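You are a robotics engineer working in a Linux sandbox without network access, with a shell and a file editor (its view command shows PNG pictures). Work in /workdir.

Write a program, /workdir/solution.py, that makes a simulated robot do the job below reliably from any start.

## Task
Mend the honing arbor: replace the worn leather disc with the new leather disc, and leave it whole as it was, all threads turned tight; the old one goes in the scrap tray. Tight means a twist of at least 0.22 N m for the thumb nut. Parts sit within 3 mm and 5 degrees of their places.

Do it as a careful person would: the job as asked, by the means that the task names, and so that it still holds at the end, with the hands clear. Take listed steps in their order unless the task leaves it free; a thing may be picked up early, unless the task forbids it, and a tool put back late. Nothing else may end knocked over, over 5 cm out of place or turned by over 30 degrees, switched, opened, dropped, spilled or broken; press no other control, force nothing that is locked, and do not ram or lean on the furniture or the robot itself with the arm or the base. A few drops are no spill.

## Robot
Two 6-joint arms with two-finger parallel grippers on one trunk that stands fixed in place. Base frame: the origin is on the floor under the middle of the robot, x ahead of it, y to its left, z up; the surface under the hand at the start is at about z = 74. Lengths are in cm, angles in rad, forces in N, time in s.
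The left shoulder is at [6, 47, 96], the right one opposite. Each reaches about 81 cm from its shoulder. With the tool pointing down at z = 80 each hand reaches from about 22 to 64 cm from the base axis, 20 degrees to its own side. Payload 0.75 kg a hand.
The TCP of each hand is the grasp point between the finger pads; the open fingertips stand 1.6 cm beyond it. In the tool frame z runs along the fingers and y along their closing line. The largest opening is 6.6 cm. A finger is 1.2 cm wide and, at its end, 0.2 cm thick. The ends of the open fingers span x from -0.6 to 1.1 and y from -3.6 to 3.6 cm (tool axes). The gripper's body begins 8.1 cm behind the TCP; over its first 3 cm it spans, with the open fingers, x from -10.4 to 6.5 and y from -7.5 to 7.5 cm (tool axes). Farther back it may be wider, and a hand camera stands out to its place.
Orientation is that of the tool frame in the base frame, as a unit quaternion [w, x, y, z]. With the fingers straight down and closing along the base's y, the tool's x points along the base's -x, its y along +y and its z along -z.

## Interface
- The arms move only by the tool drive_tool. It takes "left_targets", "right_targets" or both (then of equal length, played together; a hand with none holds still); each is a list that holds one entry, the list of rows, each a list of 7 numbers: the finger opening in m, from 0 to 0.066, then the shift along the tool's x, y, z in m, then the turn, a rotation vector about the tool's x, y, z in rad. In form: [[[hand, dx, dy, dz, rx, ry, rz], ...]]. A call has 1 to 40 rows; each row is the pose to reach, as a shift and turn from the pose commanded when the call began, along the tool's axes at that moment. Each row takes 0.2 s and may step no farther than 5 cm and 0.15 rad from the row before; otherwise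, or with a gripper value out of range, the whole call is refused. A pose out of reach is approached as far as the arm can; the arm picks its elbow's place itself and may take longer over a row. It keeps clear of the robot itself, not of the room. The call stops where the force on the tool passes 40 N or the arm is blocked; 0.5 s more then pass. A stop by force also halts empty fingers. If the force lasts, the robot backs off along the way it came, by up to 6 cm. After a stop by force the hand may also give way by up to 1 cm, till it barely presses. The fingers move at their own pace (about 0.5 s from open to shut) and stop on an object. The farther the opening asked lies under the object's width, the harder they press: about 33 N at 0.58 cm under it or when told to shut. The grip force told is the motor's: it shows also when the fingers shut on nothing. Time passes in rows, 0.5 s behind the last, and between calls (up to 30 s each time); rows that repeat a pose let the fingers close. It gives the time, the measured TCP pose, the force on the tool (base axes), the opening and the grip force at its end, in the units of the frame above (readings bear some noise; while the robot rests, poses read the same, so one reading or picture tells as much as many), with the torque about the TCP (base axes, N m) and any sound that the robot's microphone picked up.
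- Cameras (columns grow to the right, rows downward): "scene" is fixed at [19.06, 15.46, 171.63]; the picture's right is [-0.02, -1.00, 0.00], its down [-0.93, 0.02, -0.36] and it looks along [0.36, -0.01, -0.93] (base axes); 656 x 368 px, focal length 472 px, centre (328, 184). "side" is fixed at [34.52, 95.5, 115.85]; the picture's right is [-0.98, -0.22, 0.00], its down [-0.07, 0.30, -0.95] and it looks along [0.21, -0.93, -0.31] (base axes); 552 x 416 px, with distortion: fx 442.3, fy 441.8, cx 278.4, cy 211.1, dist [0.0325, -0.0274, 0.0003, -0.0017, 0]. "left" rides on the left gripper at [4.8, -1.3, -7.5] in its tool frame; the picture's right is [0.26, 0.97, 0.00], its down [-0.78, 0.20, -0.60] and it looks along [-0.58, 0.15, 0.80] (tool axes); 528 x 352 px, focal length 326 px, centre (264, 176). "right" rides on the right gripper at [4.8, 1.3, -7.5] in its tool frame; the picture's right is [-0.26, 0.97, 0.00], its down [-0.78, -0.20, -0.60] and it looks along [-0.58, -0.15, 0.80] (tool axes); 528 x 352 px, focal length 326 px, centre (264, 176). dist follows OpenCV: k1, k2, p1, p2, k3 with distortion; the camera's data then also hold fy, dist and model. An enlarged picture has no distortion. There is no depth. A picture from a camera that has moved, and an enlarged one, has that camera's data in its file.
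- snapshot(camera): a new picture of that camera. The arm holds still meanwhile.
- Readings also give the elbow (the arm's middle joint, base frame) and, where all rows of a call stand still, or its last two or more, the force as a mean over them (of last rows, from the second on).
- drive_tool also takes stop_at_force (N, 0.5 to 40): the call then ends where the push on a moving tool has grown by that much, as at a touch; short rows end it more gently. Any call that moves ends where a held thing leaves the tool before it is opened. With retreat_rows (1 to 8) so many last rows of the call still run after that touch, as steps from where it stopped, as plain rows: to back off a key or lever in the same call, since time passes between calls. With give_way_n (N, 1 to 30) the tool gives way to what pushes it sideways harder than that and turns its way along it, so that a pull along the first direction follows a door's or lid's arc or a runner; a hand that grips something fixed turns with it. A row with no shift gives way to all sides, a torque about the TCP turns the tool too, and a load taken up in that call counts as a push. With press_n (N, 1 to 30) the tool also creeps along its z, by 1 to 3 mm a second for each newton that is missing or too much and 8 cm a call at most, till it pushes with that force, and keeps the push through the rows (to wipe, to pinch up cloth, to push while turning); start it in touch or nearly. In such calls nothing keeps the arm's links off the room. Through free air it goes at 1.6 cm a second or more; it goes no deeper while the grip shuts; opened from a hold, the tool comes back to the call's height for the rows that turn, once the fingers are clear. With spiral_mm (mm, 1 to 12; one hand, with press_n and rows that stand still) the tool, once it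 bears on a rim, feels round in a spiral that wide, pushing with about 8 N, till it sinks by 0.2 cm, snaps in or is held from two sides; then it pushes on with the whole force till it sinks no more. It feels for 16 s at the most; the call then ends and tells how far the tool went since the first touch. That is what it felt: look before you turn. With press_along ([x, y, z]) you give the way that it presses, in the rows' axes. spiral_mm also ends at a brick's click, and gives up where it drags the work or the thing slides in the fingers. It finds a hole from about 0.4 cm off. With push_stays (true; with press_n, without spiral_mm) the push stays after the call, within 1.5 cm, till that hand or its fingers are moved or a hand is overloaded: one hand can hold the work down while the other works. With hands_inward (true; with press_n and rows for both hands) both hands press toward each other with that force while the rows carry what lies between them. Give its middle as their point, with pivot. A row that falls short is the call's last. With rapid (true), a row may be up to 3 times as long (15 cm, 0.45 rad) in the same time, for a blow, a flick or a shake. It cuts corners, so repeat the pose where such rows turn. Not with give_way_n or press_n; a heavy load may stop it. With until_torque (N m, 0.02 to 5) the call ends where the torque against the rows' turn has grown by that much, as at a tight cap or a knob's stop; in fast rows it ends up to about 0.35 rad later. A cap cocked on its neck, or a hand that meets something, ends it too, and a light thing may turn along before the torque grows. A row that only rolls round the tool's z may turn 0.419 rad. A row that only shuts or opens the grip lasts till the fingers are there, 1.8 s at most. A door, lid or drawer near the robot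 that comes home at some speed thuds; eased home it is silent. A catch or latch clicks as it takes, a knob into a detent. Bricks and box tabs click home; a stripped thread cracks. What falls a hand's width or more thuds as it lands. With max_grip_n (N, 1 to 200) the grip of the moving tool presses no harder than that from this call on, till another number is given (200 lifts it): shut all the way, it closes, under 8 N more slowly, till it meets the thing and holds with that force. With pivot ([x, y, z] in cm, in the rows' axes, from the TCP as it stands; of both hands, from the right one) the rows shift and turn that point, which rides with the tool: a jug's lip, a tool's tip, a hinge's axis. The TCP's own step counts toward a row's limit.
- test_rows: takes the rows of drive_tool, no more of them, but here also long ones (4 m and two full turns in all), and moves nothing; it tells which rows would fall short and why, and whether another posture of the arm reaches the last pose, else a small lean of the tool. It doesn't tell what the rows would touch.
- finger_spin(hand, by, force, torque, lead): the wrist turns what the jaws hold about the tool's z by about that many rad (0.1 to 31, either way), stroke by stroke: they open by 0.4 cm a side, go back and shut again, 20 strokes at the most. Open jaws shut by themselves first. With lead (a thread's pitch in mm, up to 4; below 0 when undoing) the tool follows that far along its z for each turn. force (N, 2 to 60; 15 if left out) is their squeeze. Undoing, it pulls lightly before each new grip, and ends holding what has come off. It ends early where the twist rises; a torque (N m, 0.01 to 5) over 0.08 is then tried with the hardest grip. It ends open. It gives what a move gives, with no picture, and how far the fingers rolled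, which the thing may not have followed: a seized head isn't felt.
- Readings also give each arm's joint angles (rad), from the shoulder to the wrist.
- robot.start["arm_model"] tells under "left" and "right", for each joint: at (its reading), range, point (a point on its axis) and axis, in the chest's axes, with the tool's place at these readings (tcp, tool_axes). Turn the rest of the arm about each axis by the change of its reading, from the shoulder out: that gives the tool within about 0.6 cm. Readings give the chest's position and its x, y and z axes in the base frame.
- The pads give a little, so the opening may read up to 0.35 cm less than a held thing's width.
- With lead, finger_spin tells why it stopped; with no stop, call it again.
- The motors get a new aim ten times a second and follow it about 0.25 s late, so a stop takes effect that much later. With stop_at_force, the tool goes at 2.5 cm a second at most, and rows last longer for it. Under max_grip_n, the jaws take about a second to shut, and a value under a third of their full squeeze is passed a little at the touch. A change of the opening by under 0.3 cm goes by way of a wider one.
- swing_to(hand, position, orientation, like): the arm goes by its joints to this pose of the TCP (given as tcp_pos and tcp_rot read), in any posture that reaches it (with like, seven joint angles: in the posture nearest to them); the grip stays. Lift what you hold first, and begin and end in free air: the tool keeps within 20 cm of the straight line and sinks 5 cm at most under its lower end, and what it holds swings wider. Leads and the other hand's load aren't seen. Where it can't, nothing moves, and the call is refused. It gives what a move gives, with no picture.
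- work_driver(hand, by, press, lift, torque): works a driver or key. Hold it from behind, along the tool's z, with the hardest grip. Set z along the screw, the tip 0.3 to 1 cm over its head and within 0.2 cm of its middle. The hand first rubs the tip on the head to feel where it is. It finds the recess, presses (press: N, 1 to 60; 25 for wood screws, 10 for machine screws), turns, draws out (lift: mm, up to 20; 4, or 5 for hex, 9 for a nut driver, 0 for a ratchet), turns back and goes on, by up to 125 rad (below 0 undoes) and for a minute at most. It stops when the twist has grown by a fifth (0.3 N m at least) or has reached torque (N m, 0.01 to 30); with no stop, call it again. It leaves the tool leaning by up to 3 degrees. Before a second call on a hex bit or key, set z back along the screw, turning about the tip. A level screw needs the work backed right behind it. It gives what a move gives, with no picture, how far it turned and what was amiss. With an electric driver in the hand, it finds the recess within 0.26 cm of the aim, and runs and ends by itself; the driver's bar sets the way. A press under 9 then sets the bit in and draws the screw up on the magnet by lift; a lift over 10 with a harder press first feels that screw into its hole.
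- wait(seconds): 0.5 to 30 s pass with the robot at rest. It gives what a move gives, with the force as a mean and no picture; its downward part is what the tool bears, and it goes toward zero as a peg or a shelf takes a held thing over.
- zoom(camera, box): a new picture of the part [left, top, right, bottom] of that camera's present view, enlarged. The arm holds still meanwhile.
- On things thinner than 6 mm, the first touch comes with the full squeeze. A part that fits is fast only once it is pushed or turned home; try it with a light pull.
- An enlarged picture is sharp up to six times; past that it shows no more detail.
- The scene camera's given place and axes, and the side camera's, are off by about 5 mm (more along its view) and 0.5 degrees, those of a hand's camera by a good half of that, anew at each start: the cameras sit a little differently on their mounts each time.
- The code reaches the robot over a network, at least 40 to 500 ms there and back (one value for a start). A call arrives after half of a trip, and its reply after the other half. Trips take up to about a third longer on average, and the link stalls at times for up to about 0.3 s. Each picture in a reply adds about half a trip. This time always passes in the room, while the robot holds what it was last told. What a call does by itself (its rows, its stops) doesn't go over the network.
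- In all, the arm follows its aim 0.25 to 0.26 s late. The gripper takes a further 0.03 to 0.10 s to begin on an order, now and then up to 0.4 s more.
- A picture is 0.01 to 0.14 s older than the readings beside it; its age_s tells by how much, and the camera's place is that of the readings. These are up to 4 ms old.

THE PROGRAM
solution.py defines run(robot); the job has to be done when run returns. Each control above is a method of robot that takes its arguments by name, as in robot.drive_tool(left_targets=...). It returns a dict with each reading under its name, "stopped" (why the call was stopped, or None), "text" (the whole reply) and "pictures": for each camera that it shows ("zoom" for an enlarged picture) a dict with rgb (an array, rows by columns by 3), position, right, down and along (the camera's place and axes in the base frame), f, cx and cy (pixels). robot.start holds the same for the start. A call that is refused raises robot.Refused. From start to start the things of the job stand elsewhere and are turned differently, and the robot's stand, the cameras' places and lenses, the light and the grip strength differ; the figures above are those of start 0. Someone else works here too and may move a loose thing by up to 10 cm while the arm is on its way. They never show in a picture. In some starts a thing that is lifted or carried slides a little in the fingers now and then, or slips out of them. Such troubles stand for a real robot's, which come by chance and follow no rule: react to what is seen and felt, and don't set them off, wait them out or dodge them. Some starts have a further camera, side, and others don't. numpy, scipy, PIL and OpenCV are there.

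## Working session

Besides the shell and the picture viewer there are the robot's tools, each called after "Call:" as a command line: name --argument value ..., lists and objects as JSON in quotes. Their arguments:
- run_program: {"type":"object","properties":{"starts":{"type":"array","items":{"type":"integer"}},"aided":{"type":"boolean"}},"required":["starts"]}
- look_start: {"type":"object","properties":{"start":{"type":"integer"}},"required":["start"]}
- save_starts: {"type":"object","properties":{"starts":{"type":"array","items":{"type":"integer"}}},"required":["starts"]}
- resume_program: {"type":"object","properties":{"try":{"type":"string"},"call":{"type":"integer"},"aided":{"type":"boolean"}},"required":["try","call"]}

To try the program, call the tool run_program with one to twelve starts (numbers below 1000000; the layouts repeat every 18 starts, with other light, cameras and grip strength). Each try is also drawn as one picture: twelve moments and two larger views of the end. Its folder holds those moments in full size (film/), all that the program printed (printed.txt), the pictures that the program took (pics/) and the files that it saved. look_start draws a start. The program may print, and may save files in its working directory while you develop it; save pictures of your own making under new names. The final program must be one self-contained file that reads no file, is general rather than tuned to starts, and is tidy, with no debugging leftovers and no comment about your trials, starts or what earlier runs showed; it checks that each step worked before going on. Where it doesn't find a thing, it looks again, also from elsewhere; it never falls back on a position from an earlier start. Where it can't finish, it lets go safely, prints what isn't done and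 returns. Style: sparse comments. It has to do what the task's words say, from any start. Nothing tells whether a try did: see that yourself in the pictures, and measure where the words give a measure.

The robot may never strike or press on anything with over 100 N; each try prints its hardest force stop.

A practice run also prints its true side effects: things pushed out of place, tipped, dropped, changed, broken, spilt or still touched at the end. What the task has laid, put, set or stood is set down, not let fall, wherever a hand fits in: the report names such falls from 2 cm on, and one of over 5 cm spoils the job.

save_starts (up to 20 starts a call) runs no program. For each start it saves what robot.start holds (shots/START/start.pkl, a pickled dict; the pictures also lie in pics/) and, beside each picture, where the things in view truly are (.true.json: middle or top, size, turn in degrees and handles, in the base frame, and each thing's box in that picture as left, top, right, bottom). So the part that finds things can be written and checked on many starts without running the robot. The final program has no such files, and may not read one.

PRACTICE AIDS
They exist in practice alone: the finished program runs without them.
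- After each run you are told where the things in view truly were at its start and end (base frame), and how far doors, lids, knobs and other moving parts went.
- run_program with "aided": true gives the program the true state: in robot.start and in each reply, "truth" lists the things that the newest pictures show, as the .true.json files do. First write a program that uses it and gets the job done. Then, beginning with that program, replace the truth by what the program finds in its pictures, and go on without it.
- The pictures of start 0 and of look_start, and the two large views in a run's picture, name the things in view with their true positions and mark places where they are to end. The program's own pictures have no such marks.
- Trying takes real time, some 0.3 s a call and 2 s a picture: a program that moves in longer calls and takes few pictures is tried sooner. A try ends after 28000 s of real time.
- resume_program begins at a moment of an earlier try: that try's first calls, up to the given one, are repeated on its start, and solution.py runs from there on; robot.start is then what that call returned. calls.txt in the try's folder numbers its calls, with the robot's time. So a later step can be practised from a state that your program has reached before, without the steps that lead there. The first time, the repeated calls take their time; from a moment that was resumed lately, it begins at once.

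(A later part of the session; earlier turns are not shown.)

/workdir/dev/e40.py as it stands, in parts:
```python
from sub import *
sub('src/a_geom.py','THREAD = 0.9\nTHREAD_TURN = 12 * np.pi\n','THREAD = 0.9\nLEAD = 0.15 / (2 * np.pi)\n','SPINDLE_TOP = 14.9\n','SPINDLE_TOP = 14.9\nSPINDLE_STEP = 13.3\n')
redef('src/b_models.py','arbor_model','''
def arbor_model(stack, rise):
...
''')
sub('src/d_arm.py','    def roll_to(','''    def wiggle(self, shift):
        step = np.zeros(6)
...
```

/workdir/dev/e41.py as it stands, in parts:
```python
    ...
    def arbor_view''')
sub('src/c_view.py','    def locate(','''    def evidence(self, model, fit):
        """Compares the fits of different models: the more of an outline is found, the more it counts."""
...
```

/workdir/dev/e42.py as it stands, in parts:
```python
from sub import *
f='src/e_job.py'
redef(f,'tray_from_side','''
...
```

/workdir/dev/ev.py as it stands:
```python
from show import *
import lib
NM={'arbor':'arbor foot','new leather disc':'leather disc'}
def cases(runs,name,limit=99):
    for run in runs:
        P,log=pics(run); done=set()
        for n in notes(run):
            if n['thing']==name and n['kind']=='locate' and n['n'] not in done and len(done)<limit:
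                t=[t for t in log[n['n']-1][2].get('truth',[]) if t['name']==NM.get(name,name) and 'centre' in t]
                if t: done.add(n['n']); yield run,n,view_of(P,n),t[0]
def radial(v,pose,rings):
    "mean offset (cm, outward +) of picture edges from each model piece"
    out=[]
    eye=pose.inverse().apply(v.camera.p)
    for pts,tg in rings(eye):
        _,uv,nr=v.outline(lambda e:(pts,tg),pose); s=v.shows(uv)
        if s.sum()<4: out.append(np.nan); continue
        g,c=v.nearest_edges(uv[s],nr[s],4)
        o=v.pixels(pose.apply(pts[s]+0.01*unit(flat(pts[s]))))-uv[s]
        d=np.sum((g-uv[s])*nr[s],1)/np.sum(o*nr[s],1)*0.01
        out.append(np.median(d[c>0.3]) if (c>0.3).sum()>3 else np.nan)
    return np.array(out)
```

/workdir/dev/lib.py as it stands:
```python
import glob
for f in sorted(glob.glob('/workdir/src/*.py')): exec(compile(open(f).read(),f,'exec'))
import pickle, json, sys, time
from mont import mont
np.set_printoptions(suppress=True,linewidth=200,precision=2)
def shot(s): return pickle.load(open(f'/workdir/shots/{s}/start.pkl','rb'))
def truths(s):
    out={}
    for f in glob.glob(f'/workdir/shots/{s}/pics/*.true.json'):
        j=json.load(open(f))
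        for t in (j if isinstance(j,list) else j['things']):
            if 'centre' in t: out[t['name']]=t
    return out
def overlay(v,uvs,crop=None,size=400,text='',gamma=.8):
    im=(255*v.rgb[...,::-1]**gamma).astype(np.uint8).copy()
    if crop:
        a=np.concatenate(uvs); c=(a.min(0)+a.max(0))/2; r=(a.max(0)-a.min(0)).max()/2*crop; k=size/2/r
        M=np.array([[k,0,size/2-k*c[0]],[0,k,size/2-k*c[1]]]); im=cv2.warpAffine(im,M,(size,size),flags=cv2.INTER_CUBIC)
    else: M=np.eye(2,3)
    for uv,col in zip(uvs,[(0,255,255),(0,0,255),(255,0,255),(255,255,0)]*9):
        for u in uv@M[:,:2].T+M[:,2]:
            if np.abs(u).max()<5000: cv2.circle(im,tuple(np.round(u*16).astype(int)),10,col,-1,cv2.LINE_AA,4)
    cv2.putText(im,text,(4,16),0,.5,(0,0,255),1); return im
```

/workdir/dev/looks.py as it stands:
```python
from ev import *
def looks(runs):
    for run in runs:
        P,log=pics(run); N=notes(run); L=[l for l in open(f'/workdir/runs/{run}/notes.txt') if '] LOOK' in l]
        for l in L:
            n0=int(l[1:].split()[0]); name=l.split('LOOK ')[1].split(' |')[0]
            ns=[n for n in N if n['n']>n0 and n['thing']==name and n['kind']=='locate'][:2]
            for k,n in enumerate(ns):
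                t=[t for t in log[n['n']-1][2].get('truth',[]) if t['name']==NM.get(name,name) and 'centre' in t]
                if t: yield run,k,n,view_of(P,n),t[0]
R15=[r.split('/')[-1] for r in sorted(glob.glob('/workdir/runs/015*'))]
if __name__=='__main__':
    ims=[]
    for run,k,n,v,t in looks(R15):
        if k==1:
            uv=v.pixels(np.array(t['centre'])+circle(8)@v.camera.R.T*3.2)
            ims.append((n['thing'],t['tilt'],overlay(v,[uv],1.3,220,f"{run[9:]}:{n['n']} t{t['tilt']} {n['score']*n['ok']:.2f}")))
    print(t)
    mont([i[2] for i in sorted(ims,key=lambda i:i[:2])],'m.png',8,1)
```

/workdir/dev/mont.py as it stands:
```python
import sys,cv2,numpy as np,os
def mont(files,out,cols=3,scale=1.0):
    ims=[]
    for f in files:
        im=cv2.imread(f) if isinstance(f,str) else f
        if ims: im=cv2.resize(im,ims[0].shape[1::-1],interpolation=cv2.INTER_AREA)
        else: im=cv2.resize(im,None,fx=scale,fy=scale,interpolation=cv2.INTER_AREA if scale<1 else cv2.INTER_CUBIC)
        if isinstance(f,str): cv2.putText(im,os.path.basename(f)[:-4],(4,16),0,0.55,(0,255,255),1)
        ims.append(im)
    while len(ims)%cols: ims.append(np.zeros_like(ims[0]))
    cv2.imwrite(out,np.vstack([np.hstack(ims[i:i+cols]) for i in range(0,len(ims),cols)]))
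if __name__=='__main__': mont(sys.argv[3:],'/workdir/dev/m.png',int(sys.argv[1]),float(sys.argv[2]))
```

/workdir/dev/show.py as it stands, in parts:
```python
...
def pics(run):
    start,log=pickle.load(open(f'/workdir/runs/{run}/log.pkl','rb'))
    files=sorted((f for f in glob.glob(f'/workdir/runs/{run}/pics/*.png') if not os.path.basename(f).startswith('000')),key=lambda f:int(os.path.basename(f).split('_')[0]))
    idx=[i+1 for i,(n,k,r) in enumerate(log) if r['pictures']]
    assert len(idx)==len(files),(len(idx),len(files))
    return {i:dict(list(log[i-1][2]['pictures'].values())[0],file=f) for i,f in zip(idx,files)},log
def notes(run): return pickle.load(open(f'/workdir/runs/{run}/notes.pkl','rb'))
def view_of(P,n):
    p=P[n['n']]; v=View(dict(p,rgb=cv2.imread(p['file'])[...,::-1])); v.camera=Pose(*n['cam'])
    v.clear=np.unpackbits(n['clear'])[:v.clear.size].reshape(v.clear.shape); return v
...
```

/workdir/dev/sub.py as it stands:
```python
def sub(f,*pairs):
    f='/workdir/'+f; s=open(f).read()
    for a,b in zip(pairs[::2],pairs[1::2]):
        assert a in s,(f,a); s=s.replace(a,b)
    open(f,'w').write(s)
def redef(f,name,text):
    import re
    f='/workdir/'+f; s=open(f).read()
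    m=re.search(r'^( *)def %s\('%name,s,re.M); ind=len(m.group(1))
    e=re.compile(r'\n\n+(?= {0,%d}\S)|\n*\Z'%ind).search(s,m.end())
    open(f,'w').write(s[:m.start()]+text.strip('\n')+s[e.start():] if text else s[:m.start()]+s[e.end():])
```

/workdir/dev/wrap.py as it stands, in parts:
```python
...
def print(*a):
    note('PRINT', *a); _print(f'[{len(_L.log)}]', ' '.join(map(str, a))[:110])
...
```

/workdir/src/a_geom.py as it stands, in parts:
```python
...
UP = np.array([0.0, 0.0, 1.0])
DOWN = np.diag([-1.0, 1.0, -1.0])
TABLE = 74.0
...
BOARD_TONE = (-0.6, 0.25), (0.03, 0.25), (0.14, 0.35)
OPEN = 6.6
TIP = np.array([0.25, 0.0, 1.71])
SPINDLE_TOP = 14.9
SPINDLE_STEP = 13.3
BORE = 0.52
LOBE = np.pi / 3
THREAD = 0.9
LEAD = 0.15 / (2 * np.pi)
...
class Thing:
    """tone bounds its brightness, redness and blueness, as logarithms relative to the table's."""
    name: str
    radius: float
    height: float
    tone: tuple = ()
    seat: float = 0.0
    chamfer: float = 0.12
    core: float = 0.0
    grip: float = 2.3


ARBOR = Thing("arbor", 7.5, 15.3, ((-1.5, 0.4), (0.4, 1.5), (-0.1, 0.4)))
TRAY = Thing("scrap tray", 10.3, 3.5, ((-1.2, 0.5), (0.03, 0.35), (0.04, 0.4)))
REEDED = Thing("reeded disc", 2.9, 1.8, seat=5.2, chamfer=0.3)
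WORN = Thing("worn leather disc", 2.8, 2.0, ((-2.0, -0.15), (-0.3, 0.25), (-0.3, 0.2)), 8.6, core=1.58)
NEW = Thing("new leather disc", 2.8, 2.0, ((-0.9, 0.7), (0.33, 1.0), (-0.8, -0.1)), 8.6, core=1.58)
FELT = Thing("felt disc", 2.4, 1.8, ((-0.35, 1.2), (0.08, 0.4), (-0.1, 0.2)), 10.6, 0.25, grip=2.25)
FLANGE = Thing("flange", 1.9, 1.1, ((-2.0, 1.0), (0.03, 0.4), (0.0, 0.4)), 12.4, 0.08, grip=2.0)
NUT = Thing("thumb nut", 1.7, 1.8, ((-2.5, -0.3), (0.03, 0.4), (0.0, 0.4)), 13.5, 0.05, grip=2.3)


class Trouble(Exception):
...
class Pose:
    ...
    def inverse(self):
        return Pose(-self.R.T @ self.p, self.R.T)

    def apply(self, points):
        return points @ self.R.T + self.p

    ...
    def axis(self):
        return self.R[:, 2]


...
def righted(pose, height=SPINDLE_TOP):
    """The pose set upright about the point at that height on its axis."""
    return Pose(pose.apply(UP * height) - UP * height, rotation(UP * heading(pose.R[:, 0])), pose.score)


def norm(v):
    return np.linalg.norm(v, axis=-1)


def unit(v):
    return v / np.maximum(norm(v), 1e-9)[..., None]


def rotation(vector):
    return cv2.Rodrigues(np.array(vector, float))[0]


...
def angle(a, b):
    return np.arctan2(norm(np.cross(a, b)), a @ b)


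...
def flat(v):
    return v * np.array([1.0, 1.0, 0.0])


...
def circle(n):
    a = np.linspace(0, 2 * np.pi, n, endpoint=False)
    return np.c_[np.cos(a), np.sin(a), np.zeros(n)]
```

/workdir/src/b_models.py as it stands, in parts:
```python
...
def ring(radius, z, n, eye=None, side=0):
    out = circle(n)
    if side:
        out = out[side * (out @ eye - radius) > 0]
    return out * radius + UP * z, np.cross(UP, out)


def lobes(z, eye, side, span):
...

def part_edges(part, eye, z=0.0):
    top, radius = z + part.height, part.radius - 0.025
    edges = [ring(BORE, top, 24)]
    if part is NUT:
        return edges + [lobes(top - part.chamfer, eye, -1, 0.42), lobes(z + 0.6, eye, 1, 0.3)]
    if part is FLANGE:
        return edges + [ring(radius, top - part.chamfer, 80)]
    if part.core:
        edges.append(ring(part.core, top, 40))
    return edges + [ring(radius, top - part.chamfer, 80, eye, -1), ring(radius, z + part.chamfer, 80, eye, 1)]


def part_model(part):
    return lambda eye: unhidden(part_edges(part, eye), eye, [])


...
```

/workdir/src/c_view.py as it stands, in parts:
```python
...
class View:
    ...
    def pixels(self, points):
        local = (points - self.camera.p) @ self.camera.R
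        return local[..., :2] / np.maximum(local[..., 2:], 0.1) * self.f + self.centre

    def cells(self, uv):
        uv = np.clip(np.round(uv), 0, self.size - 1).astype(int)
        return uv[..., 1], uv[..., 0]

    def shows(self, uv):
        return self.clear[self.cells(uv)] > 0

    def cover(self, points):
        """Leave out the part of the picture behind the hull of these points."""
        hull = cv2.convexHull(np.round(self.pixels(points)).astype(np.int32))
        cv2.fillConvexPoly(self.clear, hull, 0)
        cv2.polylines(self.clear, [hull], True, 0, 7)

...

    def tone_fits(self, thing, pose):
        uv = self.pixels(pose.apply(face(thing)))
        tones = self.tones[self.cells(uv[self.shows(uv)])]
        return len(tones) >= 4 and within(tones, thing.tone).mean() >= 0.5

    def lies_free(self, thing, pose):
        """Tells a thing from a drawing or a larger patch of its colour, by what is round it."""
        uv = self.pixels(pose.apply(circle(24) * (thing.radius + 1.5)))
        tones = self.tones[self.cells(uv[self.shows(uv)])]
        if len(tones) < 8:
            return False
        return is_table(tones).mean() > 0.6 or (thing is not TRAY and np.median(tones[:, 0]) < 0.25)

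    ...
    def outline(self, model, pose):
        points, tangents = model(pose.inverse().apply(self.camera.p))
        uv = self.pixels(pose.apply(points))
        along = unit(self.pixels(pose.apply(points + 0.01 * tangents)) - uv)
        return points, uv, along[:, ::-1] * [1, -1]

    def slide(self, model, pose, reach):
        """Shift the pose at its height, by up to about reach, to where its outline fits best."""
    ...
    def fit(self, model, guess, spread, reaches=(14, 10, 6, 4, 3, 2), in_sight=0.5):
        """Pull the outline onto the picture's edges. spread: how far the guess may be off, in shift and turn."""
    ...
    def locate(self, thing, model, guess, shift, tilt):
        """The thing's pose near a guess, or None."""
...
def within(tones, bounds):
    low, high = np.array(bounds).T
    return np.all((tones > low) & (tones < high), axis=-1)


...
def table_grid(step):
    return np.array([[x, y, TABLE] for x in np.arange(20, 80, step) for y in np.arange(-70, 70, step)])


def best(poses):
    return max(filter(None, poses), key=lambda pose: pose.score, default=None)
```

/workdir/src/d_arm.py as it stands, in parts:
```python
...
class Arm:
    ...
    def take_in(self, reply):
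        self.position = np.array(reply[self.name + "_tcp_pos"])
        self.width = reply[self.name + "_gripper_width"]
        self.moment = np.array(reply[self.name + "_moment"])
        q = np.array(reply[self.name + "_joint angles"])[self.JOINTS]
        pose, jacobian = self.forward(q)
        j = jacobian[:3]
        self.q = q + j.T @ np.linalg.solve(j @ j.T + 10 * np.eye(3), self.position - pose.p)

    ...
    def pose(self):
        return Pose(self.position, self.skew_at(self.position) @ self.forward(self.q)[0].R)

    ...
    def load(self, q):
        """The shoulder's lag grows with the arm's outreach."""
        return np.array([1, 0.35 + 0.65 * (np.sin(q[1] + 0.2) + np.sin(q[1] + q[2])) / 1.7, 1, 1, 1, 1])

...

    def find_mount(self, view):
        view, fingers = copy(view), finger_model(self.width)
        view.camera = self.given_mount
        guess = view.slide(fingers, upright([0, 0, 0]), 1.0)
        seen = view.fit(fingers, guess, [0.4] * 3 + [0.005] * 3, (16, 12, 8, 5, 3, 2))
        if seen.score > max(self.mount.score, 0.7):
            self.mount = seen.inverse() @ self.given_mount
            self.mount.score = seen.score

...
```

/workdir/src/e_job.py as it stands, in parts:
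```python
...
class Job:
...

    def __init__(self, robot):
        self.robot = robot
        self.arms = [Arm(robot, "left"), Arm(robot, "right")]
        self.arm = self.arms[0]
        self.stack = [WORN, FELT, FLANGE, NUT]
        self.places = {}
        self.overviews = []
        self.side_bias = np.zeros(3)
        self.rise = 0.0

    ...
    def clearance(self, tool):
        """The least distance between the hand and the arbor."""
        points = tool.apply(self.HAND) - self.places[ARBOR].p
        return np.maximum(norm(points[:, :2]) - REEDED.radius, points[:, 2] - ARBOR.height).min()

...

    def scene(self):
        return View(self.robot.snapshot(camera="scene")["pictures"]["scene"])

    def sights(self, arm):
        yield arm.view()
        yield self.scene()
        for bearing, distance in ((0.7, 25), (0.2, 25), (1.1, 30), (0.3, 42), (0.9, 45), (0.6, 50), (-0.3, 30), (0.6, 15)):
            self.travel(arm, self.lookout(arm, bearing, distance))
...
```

View /workdir/dev/m.png

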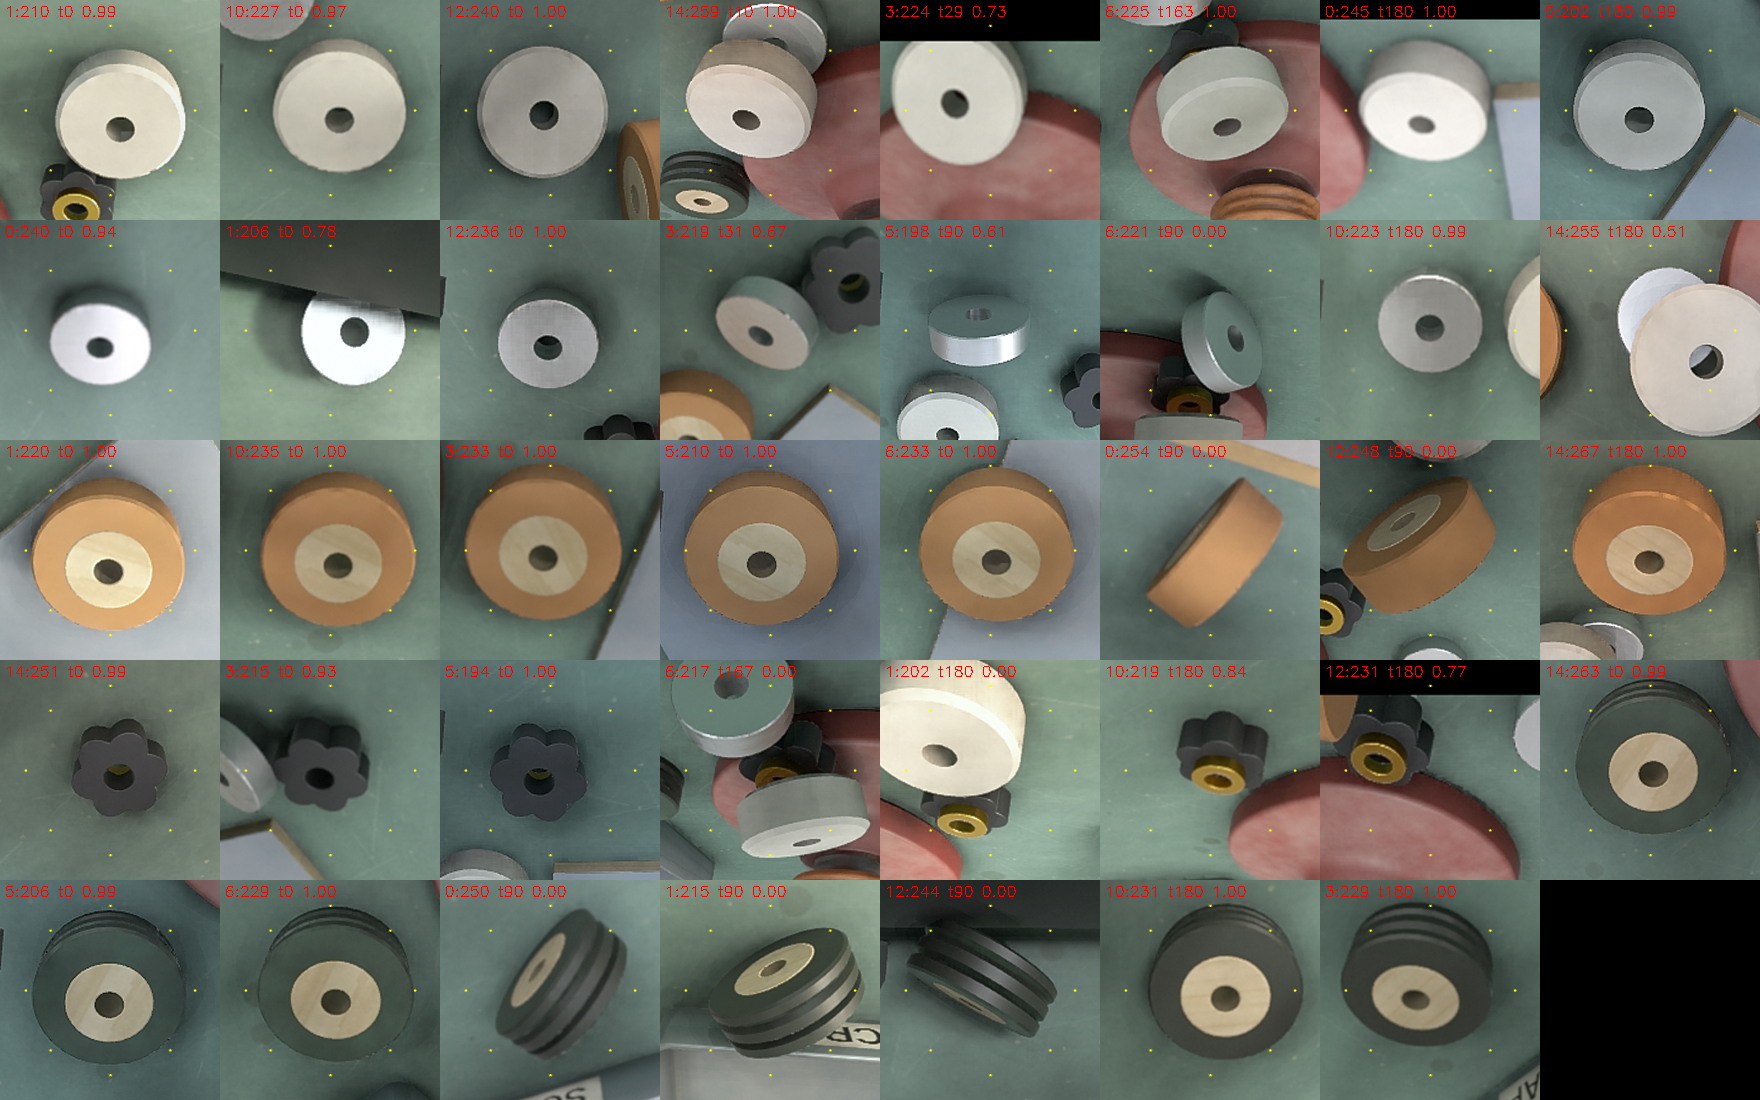

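```bash
cd /workdir/dev && cat > e43.py <<'E'
from sub import *
f='src/b_models.py'
redef(f,'part_edges','''
def flanks(radius, low, high, eye):
    turn = np.arccos(radius / norm(flat(eye)))
    points = [rotation(UP * side * turn) @ unit(flat(eye)) * radius + UP * z
              for side in (-1, 1) for z in np.linspace(low, high, 8)[1:-1]]
    return np.array(points), np.tile(UP, (len(points), 1))


def part_edges(part, eye, z=0.0):
    radius, top = part.radius - 0.025, z + part.height
    low, high = z + (HUB if part is NUT else part.chamfer), top - part.chamfer
    edge_on = abs(eye[2] - top) < 0.7 * (norm(flat(eye)) - radius)
    edges = [flanks(radius, low, high, eye)] if edge_on else []
    for end, rim, shown in ((top, high, eye[2] > high), (z, low, eye[2] < low)):
        if shown and abs(eye[2] - end) > 0.2 * norm(eye):
            edges.append(ring(BORE, end, 24))
            if part.core and (part is not NUT or end == z):
                edges.append(ring(part.core, end, 40))
        elif part is NUT and end == z and edge_on:
            edges += [ring(part.core, end, 24, eye, 1)] * int(eye[2] < top + 0.3 * norm(eye))
        if part is NUT:
            edges.append(lobes(rim, eye, -1, 0.42) if shown else lobes(rim, eye, 1, 0.3))
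        elif part is FLANGE and shown:
            edges.append(ring(radius, rim, 80))
        elif part is not FLANGE or edge_on:
            edges.append(ring(radius, rim, 80, eye, -1 if shown else 1))
    return edges
''')
redef(f,'face','''
def colours(thing, pose):
    """Points that show a thing's colours, each with the bounds of its tone."""
    if not is_tipped(pose):
        special = {ARBOR: (6.0, 1.8), TRAY: ([6.0, 4.8, 0], 3.0), NUT: (0.75, NUT.height)}
        radius, z = special.get(thing, (0.8 * thing.radius, thing.height))
        return [(pose.apply(circle(32) * radius + UP * z), thing.tone)]
    rim = pose.apply(circle(32) * 0.85 * thing.radius + UP * thing.middle)
    patches = [(rim[rim[:, 2] > rim[:, 2].max() - 0.4], thing.tone)]
    if thing is NUT:
        patches.append((pose.apply(circle(16) * 0.7 + UP * 0.1), BRASS_TONE))
    return patches


def attitudes(thing):
    """The ways in which a thing may lie on the table."""
    if thing is ARBOR:
        return [np.eye(3)]
    if thing is TRAY:
        return [rotation(UP * yaw) for yaw in np.arange(0, np.pi, 0.13)]
    on_edge = [rotation(way * np.pi / 2) for way in circle(20)]
    return [np.eye(3)] + (on_edge + [DOWN] if thing is NUT else on_edge[:10])
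''')
f='src/a_geom.py'
sub(f,'''    grip: float = 2.3

''','''    grip: float = 2.3

    @property
    def middle(self):
        return (self.height + HUB * (self is NUT)) / 2

    def resting(self, p, R):
        """Its pose with these axes on a level surface, its middle over the point p of that."""
        tilt = angle(R[:, 2], UP)
        ends = np.array([self.middle, self.middle - self.height])
        return Pose(p + UP * (max(ends * np.cos(tilt)) + self.radius * np.sin(tilt)) - R[:, 2] * self.middle, R)

''','OPEN = 6.6\n','BRASS_TONE = (-1.5, 0.8), (0.25, 1.0), (-2.0, -0.25)\nOPEN = 6.6\n','LOBE = np.pi / 3\n','HUB = 0.6\nLOBE = np.pi / 3\n','13.5, 0.05, grip=2.3)','13.5, 0.05, core=0.85)',
'def norm(v):','''def is_tipped(pose):
    return pose.axis[2] < 0.6


def norm(v):''')
f='src/c_view.py'
redef(f,'tone_fits','''
    def tones_at(self, points):
        uv = self.pixels(points)
        return self.tones[self.cells(uv[self.shows(uv)])]

    def tone_fits(self, thing, pose):
        samples = [within(self.tones_at(points), tone) for points, tone in colours(thing, pose)]
        return all(len(sample) >= 4 and sample.mean() >= 0.5 for sample in samples)
''')
sub(f,'''        uv = self.pixels(pose.apply(circle(24) * (thing.radius + 1.5)))
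        tones = self.tones[self.cells(uv[self.shows(uv)])]
''','''        tones = self.tones_at(pose.p + circle(24) * (thing.radius + 1.5))
''')
E
python3 e43.py; cat > t33.py <<'E'
from looks import *
ims=[]
for run,k,n,v,t in looks(R15):
    part=THINGS[n['thing']]; model=part_model(part); c=flat(np.array(t['centre']))+UP*TABLE; t0=time.process_time()
    fits=[]
    for R in attitudes(part):
        for turn in (np.arange(3)*LOBE/3 if part is NUT else [0]):
            g=part.resting(c,R@rotation(UP*turn)); fits.append(v.fit(model,v.slide(model,g,3),[2,2,1,.2,.2,.2]))
    b=best(fits); ok=best(f for f in fits if v.tone_fits(part,f)); up=best(f for f in fits if not is_tipped(f)); tp=best(f for f in fits if is_tipped(f))
    tilt=lambda p:round(np.degrees(angle(p.axis,UP)))
    if 60<t['tilt']<120 or part is NUT or tp.score>up.score-.15:
        print(run[9:],n['n'],part.name[:5],t['tilt'],f'up {up.score:.2f} {v.tone_fits(part,up):d} tip {tp.score:.2f} {v.tone_fits(part,tp):d}',tilt(tp),b.apply(UP*part.height/2)-t['centre'],[np.median(v.tones_at(p),0) for p,_ in colours(part,b)])
        ims.append(overlay(v,[v.outline(model,b)[1]],1.5,220,f"{run[9:]}:{n['n']} t{tilt(b)} {b.score:.2f}"))
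mont(ims,'m.png',8,1)
E
python3 t33.py 2>&1 | sed 's/array//g; s/0\./\./g; s/  */ /g'
```

```text
0 240 flang 0 up .94 1 tip .82 1 76 [.33 .42 .1 ] [([.6 , .18, .08], dtype=float32)]
0 248 worn 90 up .36 1 tip .78 1 86 [ .03 .24 -.71] [([-.88, .09, -.02], dtype=float32)]
0 250 worn 90 up .32 1 tip .67 1 86 [ .06 .19 -.55] [([-.97, .08, -.04], dtype=float32)]
0 252 new l 90 up .21 0 tip .93 1 92 [.07 .17 .21] [([ .09, .52, -.37], dtype=float32)]
0 254 new l 90 up .25 1 tip .88 1 93 [.09 .09 .18] [([ .11, .53, -.37], dtype=float32)]
1 200 thumb 180 up .64 0 tip .59 0 92 [ .61 -.53 1.09] [([-.15, .37, -.78], dtype=float32)]
1 202 thumb 180 up .52 0 tip .59 0 174 [ .93 -1.41 1. ] [([-.4 , .21, .03], dtype=float32), ([-.1 , .37, -.65], dtype=float32)]
1 213 worn 90 up .47 1 tip .94 1 91 [.04 .61 . ] [([-.59, .15, .03], dtype=float32)]
1 215 worn 90 up .39 1 tip .97 1 90 [-.02 .52 .05] [([-.82, .14, .03], dtype=float32)]
10 217 thumb 180 up .84 0 tip .81 1 179 [ .19 .41 -.86] [([-1.02, .45, -.91], dtype=float32)]
10 219 thumb 180 up .80 0 tip .75 1 178 [ .12 .43 -.84] [([-1. , .45, -.95], dtype=float32)]
12 228 thumb 180 up .73 0 tip .72 0 81 [-2. -.65 -.32] [([-1.29, .44, -1.01], dtype=float32)]
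12 231 thumb 180 up .73 0 tip .72 0 102 [-2. -.63 -.36] [([-1.24, .47, -.97], dtype=float32)]
12 242 worn 90 up .42 1 tip .72 1 91 [-.38 -.19 -.35] [([-.37, .16, .04], dtype=float32)]
12 244 worn 90 up .36 1 tip .68 1 90 [-.4 -.23 -.42] [([-.3 , .17, .05], dtype=float32)]
12 246 new l 90 up .30 1 tip 1.00 1 92 [-.12 -.46 -.01] [([-.2 , .57, -.38], dtype=float32)]
12 248 new l 90 up .29 1 tip 1.00 1 92 [-.14 -.55 -. ] [([-.18, .56, -.38], dtype=float32)]
14 249 thumb 0 up .99 1 tip .67 0 171 [ .14 .37 -.05] [([-.69, .16, .13], dtype=float32)]
14 251 thumb 0 up .99 1 tip .60 0 170 [ .11 .33 -.1 ] [([-.75, .16, .14], dtype=float32)]
14 253 flang 180 up .48 1 tip .60 0 91 [1.78 .91 .89] [([ .08, .02, -.01], dtype=float32)]
14 255 flang 180 up .50 1 tip .57 0 91 [1.63 .92 1.19] [([ .13, .01, -. ], dtype=float32)]
3 213 thumb 0 up .92 1 tip .59 0 76 [ .08 -.42 -.07] [([-.7 , .18, .11], dtype=float32)]
3 215 thumb 0 up .92 1 tip .56 0 176 [ .09 -.43 -.06] [([-.78, .18, .1 ], dtype=float32)]
3 217 flang 31 up .67 1 tip .56 1 98 [-.39 -.25 .26] [([.14, .25, .02], dtype=float32)]
3 219 flang 31 up .58 1 tip .77 0 99 [ .49 -.17 .18] [([-.34, .03, -. ], dtype=float32)]
3 221 felt 29 up .70 1 tip .76 1 95 [-.82 -.79 -.07] [([.54, .23, .04], dtype=float32)]
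3 224 felt 29 up .69 1 tip .75 1 100 [-1.1 -.64 .01] [([.54, .23, .03], dtype=float32)]
5 192 thumb 0 up 1.00 1 tip .69 0 172 [-.08 -.27 .09] [([-.9 , .18, .1 ], dtype=float32)]
5 194 thumb 0 up 1.00 1 tip .61 0 77 [-.11 -.4 .07] [([-.87, .19, .11], dtype=float32)]
5 196 flang 90 up .58 1 tip .77 1 93 [ .22 -.31 .01] [([.56, .2 , .08], dtype=float32)]
5 198 flang 90 up .53 1 tip .76 1 93 [ .08 -.44 .17] [([.45, .2 , .08], dtype=float32)]
6 215 thumb 167 up .43 0 tip .64 0 90 [-3.29 -.07 -.34] [([.27, .21, .09], dtype=float32), ([-.04, .02, .02], dtype=float32)]
6 217 thumb 167 up .33 0 tip .71 0 88 [-3.29 .4 -.38] [([.21, .19, .08], dtype=float32), ([-.03, . , .01], dtype=float32)]
6 219 flang 90 up .60 1 tip .92 1 90 [.04 .84 .23] [([.21, .2 , .09], dtype=float32)]
6 221 flang 90 up .49 0 tip .93 1 87 [.15 .77 .11] [([.29, .2 , .09], dtype=float32)]
6 223 felt 163 up .40 1 tip .65 1 85 [ 1.63 -.18 -1.71] [([.32, .23, .03], dtype=float32)]
6 225 felt 163 up .36 1 tip .45 1 99 [ 1.08 -.4 -1.57] [([.24, .23, .02], dtype=float32)]
```

View /workdir/dev/m.png

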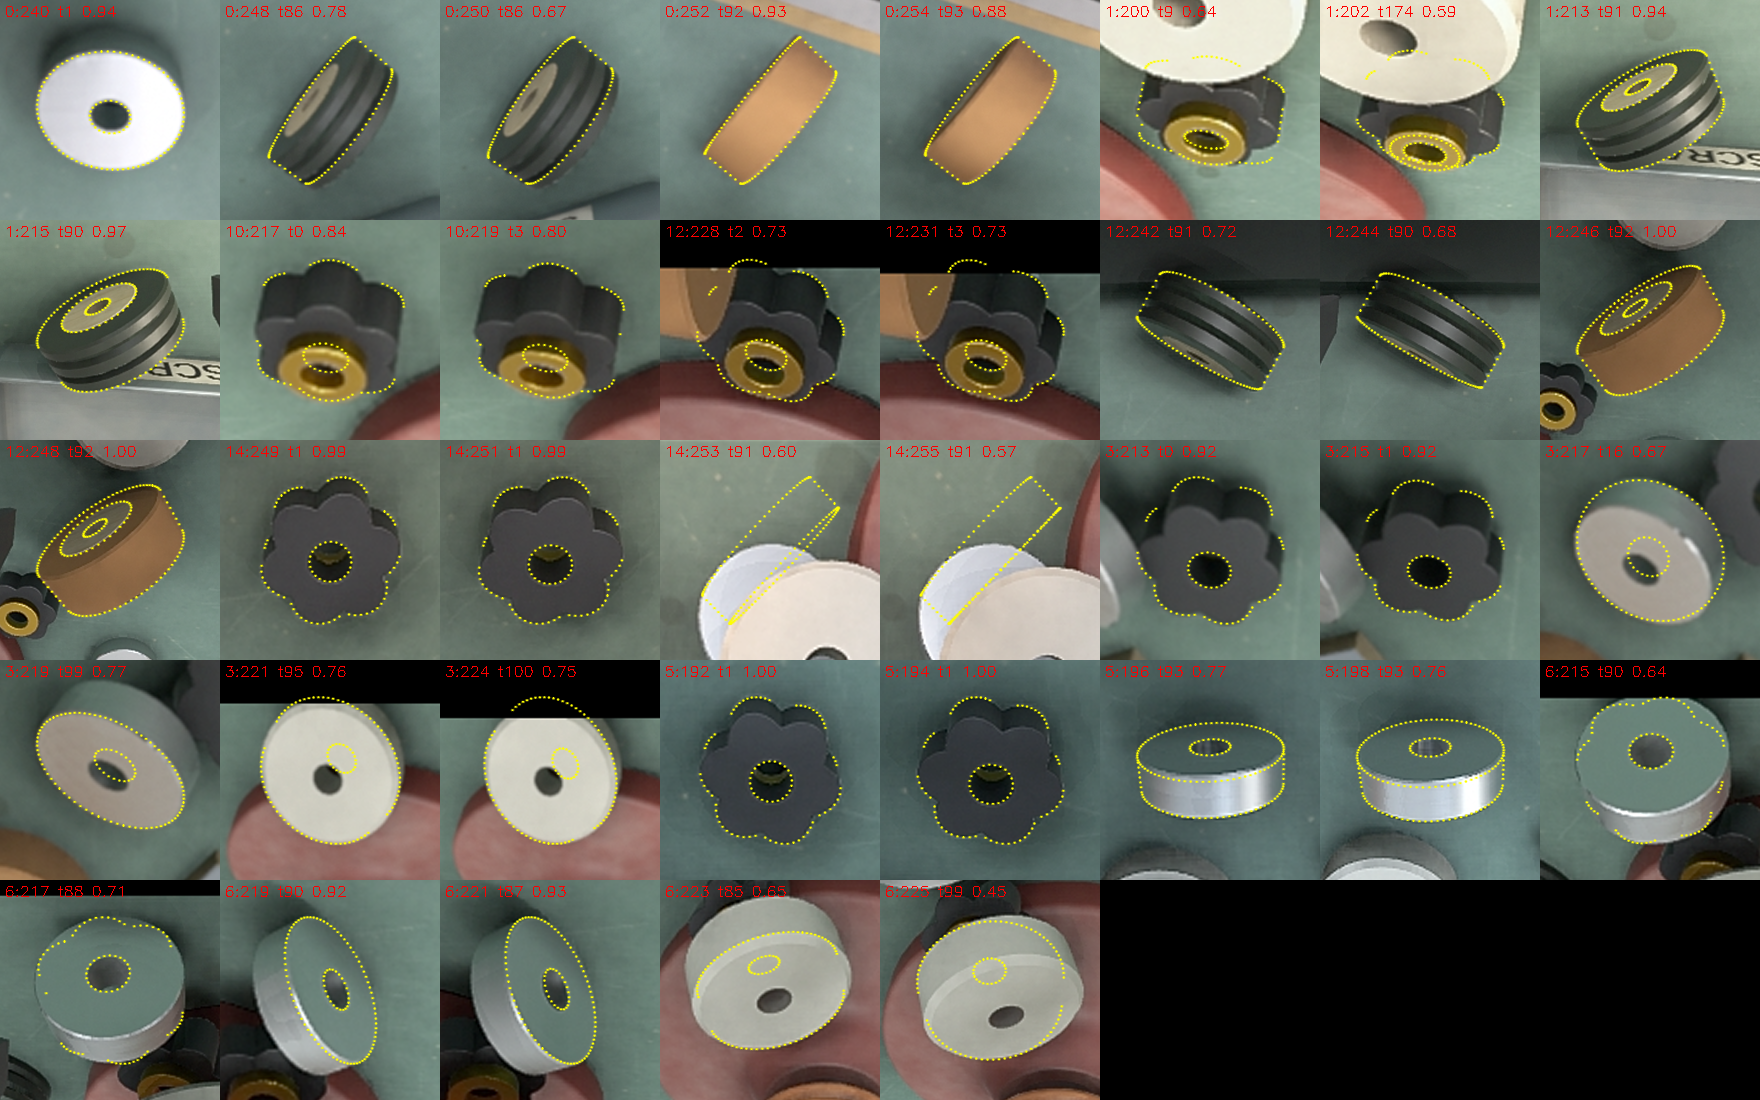

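```bash
cd /workdir/dev && cat > t34.py <<'E'
from looks import *
import lib
C=[(run,n,v,t) for run,k,n,v,t in looks(R15) if n['thing']=='thumb nut' and t['tilt']>170]
for core in (.85,.9,.95,1.0,1.05):
    object.__setattr__(NUT,'core',core); o=[]; ims=[]
    for run,n,v,t in C:
        model=part_model(NUT); c=flat(np.array(t['centre']))+UP*TABLE
        b=best(v.fit(model,v.slide(model,NUT.resting(c,DOWN@rotation(UP*a)),3),[2,2,1,.2,.2,.2]) for a in np.arange(3)*LOBE/3)
        o.append(f"{b.score:.2f} {b.apply(UP*.9)[2]-74.9:.2f}"); ims.append(overlay(v,[v.outline(model,b)[1]],1.3,300))
    print(core,o)
    if core==.95: mont(ims,'m.png',6,1)
E
python3 t34.py
```

```text
0.85 ['0.50 0.82', '0.59 1.00', '0.81 -0.31', '0.75 -0.32', '0.58 -0.04', '0.55 0.31']
0.9 ['0.67 1.36', '0.65 1.02', '0.79 -0.34', '0.77 -0.44', '0.73 0.07', '0.78 0.53']
0.95 ['0.71 0.86', '0.71 1.00', '0.93 -0.53', '0.85 -0.41', '0.88 0.07', '0.93 0.40']
1.0 ['0.77 0.74', '0.73 0.75', '0.98 -0.48', '0.84 -0.41', '0.90 -0.09', '0.87 -0.14']
1.05 ['0.73 0.30', '0.68 0.65', '0.88 -0.41', '0.86 -0.54', '0.84 -0.30', '0.84 -0.65']
```

View /workdir/dev/m.png

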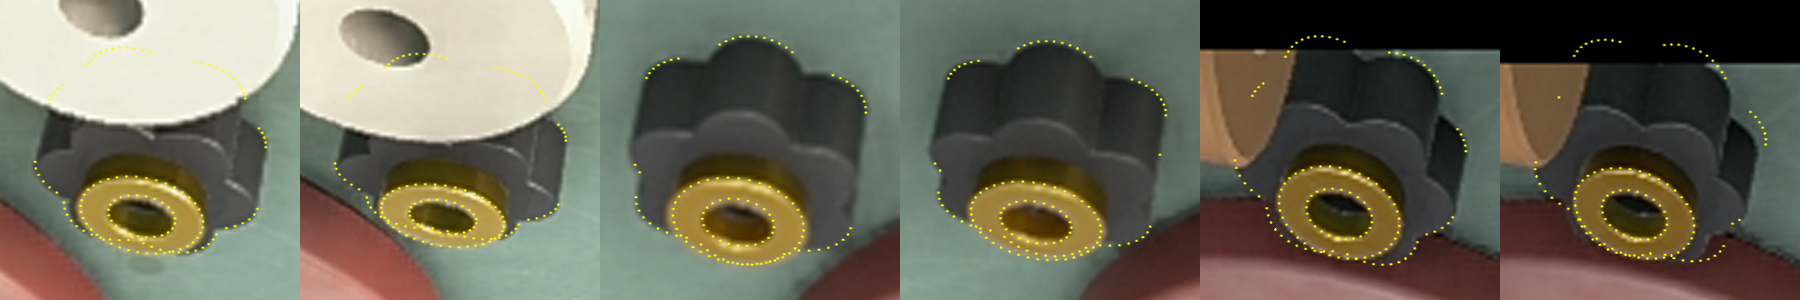

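```bash
cd /workdir/dev && cat > e44.py <<'E'
from sub import *
f='src/a_geom.py'
sub(f,'core=0.85','core=1.0','BRASS_TONE = (-1.5, 0.8), (0.25, 1.0), (-2.0, -0.25)','BRASS_TONE = (-2.5, 0.8), (0.05, 1.0), (-3.0, -0.25)')
f='src/b_models.py'
redef(f,'part_edges','''
def part_edges(part, eye, z=0.0):
    radius, top = part.radius - 0.025, z + part.height
    low, high = z + (HUB if part is NUT else part.chamfer), top - part.chamfer
    slope = (eye[2] - np.clip(eye[2], low, high)) / max(norm(flat(eye)) - radius, 0.1)
    edge_on = abs(slope) < 0.7
    edges = [flanks(radius, low, high, eye)] if edge_on else []
    for end, rim, facing in ((top, high, slope), (z, low, -slope)):
        if facing > 0.2:
            edges.append(ring(BORE, end, 24))
        if part is NUT:
            edges.append(lobes(rim, eye, -1, 0.42) if facing > 0 else lobes(rim, eye, 1, 0.3))
            if end == z and facing > -0.4:
                edges.append(ring(part.core, end, 40, eye, int(facing <= 0.2)))
        elif part is FLANGE:
            if facing > 0 or edge_on:
                edges.append(ring(radius, rim, 80, eye, int(facing <= 0)))
        else:
            edges.append(ring(radius, rim, 80, eye, -1 if facing > 0 else 1))
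            if part.core and facing > 0.2:
                edges.append(ring(part.core, end, 40))
    return edges
''')
redef(f,'colours','''
def colours(thing, pose, eye):
    """Points that show a thing's colours, each set with the bounds of its tone."""
    if not is_tipped(pose):
        special = {ARBOR: (6.0, 1.8), TRAY: ([6.0, 4.8, 0], 3.0), NUT: (0.8, NUT.height)}
        radius, z = special.get(thing, (0.8 * thing.radius, thing.height))
        return [(circle(32) * radius + UP * z, thing.tone)]
    patches = [(ring(0.85 * thing.radius, thing.middle, 32, eye, 1)[0], thing.tone)]
    if thing is NUT and eye[2] < 0.2 * norm(eye):
        patches.append((ring(0.8, 0.15, 24, eye, 1)[0], BRASS_TONE))
    return patches
''')
redef(f,'attitudes','''
def attitudes(thing, fallen):
    """The ways in which a thing may lie: as it is set down, or else after a fall."""
    if not fallen:
        return [rotation(UP * yaw) for yaw in (np.arange(0, np.pi, 0.13) if thing is TRAY else [0])]
    if thing in (ARBOR, TRAY):
        return []
    leaning, on_edge = [rotation(way * 0.5) for way in circle(8)], [rotation(way * np.pi / 2) for way in circle(20)]
    return leaning + (on_edge + [DOWN] if thing is NUT else on_edge[:10])
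''')
f='src/c_view.py'
redef(f,'tone_fits','''
    def tone_fits(self, thing, pose):
        patches = colours(thing, pose, pose.inverse().apply(self.camera.p))
        samples = [within(self.tones_at(pose.apply(points)), tone) for points, tone in patches]
        return all(len(sample) >= 4 and sample.mean() >= 0.5 for sample in samples)
''')
redef(f,'search','''
    def recognise(self, part, guess):
        """A loose part's pose near a guess, whichever way it lies, or None."""
        model = part_model(part)
        seen = self.locate(part, model, guess, 2, 0.25)
        if not seen or seen.score < 0.88:
            spot = flat(guess.apply(UP * part.middle)) + UP * TABLE
            guesses = [part.resting(spot, R) for fallen in (False, True) for R in attitudes(part, fallen)]
            seen = best([seen] + [self.locate(part, model, guess, [2, 2, 0.5], 0.2) for guess in guesses])
        return seen

    def search(self, thing, model, fallen=False):
        """The thing's pose anywhere on the table, or None."""
        spots, around = table_grid(5.0), np.vstack([circle(16) * r for r in (1, 2.2, 3.5, thing.radius)]) + UP * 1.5
        guesses, fits = [], []
        for spot in spots[self.shows(self.pixels(spots))]:
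            if within(self.tones_at(spot + around), thing.tone).sum() > 1:
                slid = [self.slide(model, thing.resting(spot, R), 3.5) for R in attitudes(thing, fallen)]
                guesses += [guess for guess in slid if self.tone_fits(thing, guess) and self.lies_free(thing, guess)]
        for guess in sorted(guesses, key=lambda pose: -pose.score)[:12]:
            tilt = 0.06 if thing.radius > 5 else 0.2
            fits.append(self.fit(model, self.slide(model, guess, 1), [2, 2, 1, tilt, tilt, 0.2], (8, 6, 4, 3, 2), 1))
        seen = best(fit for fit in fits if fit.score > 0.72 and self.tone_fits(thing, fit)
                    and abs(fit.p[2] - thing.resting(UP * TABLE, fit.R).p[2]) < 3.5)
        if fallen:
            return seen
        return righted(seen, thing.height) if seen else self.search(thing, model, True)
''')
f='src/d_arm.py'
sub(f,'''        self.width = reply[''','''        self.elbow = np.array(reply[self.name + "_elbow"])
        self.width = reply[''','''    def find_mount(''','''    def leave_out_of(self, view):
        ball, wrist = 6 * np.vstack([circle(8), UP, -UP]), self.pose.apply(-UP * self.hand_length)
        view.cover(np.vstack([self.shoulder + ball, self.elbow + ball]))
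        view.cover(np.vstack([wrist + ball, self.elbow + 1.5 * ball]))
        view.cover(np.vstack([wrist + ball, self.pose.apply(HAND), self.pose.apply(TIP)]))

    def find_mount(''')
f='src/e_job.py'
s=open('/workdir/'+f).read(); a=s.index('    BESIDE'); b=s.index('\n    def __init__')
open('/workdir/'+f,'w').write((s[:a]+s[b:]).replace('self.HAND','HAND'))
sub('src/a_geom.py','SPINDLE_TOP = 14.9\n','''# Corners of the hand in its own frame: fingers, rail, camera, the block behind and, last, the fingertips.
HAND = np.array([[x, side * y, z] for side in (-1, 0, 1) for x, y, z in (
    (2.5, 5, -5), (-2.5, 5, -5), (3, 7.5, -7), (-3, 7.5, -7), (7, 2, -6.5), (-7, 4.5, -10),
    (-11, 4.5, -9), (-12.5, 4.5, -12), (3, 4, -14))] + [[0.25, 3.6, 0], [0.25, -3.6, 0]], float)
SPINDLE_TOP = 14.9
''')
redef(f,'scene','''
    def scene(self):
        view = View(self.robot.snapshot(camera="scene")["pictures"]["scene"])
        for arm in self.arms:
            arm.leave_out_of(view)
        return view
''')
E
python3 e44.py; cat > t35.py <<'E'
from looks import *
from multiprocessing import Pool
def views(run,lo,hi):
    P,log=pics(run); N={n['n']:n for n in notes(run)}; start=pickle.load(open(f'/workdir/runs/{run}/log.pkl','rb'))[0]
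    arms=[Arm(type('R',(),dict(start=start)),h) for h in('left','right')]
    for i,(name,k,r) in enumerate(log,1):
        for a in arms:
            if a.name+'_tcp_pos' in r: a.take_in(r)
        if lo<=i<=hi and i in P:
            if k['camera']=='scene':
                v=View(dict(P[i],rgb=cv2.imread(P[i]['file'])[...,::-1])); [a.leave_out_of(v) for a in arms]
            elif i in N: v=view_of(P,N[i])
            else: continue
            yield i,k['camera'],v
def one(run):
    L=open(f'/workdir/runs/{run}/notes.txt').read().split('\n'); log=pickle.load(open(f'/workdir/runs/{run}/log.pkl','rb'))[1]
    if run[:3]=='015': lo=int([l for l in L if 'landed' in l][-1][1:].split()[0]); hi=int([l for l in L if 'LOOK' in l][0][1:].split()[0]); parts=(NUT,FLANGE,FELT,WORN,NEW)
    else: lo,hi,parts=84,118,(NUT,FLANGE,FELT,WORN)
    T={t['name']:t for _,_,r in log[:hi] for t in r.get('truth',[]) if 'centre' in t}; res={p.name:'' for p in parts}; ims=[]; t0=time.process_time()
    for i,cam,v in views(run,lo+1,hi):
        for p in parts:
            t=T[NM.get(p.name,p.name)]; s=v.search(p,part_model(p)); c=np.array(t['centre'])
            ok=s and norm(flat(s.apply(UP*p.middle)-c))<4.5
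            res[p.name]+=(cam[0] if ok else 'X') if s else ('-' if v.shows(v.pixels(c)) else '.')
            if s and not ok: ims.append(overlay(v,[v.outline(part_model(p),s)[1]],4,200,f"{run[9:]}:{i}{cam[0]} {p.name[:3]} {s.score:.2f}"))
    return run+' '+' '.join(f"{k[:3]}{T[NM.get(k,k)]['tilt']}:{v}" for k,v in res.items())+f' {time.process_time()-t0:.0f}s',ims
if __name__=='__main__':
    R=Pool(2).map(one,R15+['014_start9']); ims=sum((r[1] for r in R),[]); print('\n'.join(r[0] for r in R),len(ims)); mont(ims[::1+len(ims)//55],'m.png',9,1)
E
OMP_NUM_THREADS=1 python3 t35.py
```

```text
015_start0 thu180:.X..XX.X..XX.X-.X-.X..XX fla0:XsllslXX..slXsXXsr.XXXsX fel180:XXllsXXX..sl.sX.sX.XX.sX wor90:.sX.sl.l..sX.sX.sr.X..sX new90:.X.XXXX...X..X.XX.X..XX. 59s
015_start1 thu180:.Xl.XX.X..XlXX..X-.XX.X. fla0:XsXXsXXXX.XXXsXXsXXXX.sX fel0:Xsllsl.X..slXsXXsrXXXXsX wor90:.sX.sl.l..XX.sr.sX.r..sr new0:lsllsllX.XslXs.Xsr.r.XsX 43s
015_start10 thu180:.sX.Xl.l..-XXX..Xr.-..XX fla180:XslXslX...slXsXXsrXXX.sX fel0:XsllslXXX.sl.sXXsr.XX.sX wor180:XsX.sl.l..sX.sX.sr.X..sX new0:lslXsXll-X.l.sXXsr.r.Xs. 45s
015_start12 thu180:.sX.Xl.X..X.XXX.X-.XX... fla0:XsllXlXXX.Xl.XXXXr.XXXXX fel0:XslXXlXX..XXXXXXXr.X.XXX wor90:.X..XX.X..X.XXX.XX.X..XX new90:.s.XXlX..XXXXX.XXr.X..X. 55s
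015_start14 thu0:.s..sl....XXXs..sr.X..s. fla180:XXXXXXXXX.XXXXXXXXXXX.XX fel10:lslXsXXlX.slXsXXsr.r..sX wor0:lsl.sl.l..sl.sX.sr.rr.sX new180:.sl-slX.XXsl.sXXsX.X.Xs. 39s
015_start3 thu0:.sllsl.X..sl.sX.sr....s. fla31:XsllslXX..slXsXXsr.XXXsX fel29:.slXslXX..slXsXXsr.X.XsX wor180:.sX.sl....sX.sX.sr.XX.sX new0:lXl.sX.l.Xsl.s..sr.r.Xs. 41s
015_start5 thu0:.sllsl....sl.sX.sr.X..s. fla90:XXXXXXXXX.XXXXXXXXXXXXXX fel180:.slXslXX..slXsXXsr.X..sX wor0:.sl.sl.l..sX.sX.sr.rX.sX new0:lsXls.lX.XslXs.Xsr.-.Xs. 37s
015_start6 thu167:.XX-sl.XX..-.X..X-.X..XX fla90:.XXXsXXXX.XX.-X.-X.XX.-X fel163:.sXX-XXX...lXsXXsrXX.XsX wor0:.sl.XX.l..Xl.XX.Xr.r..XX new0:lsllsXXX.l.-Xs..srX...s. 58s
014_start9 thu0:X...X....... fla0:X.X.X.X.X.XX fel0:X...X.X.X.XX wor0:X...-.....X. 20s 384
```

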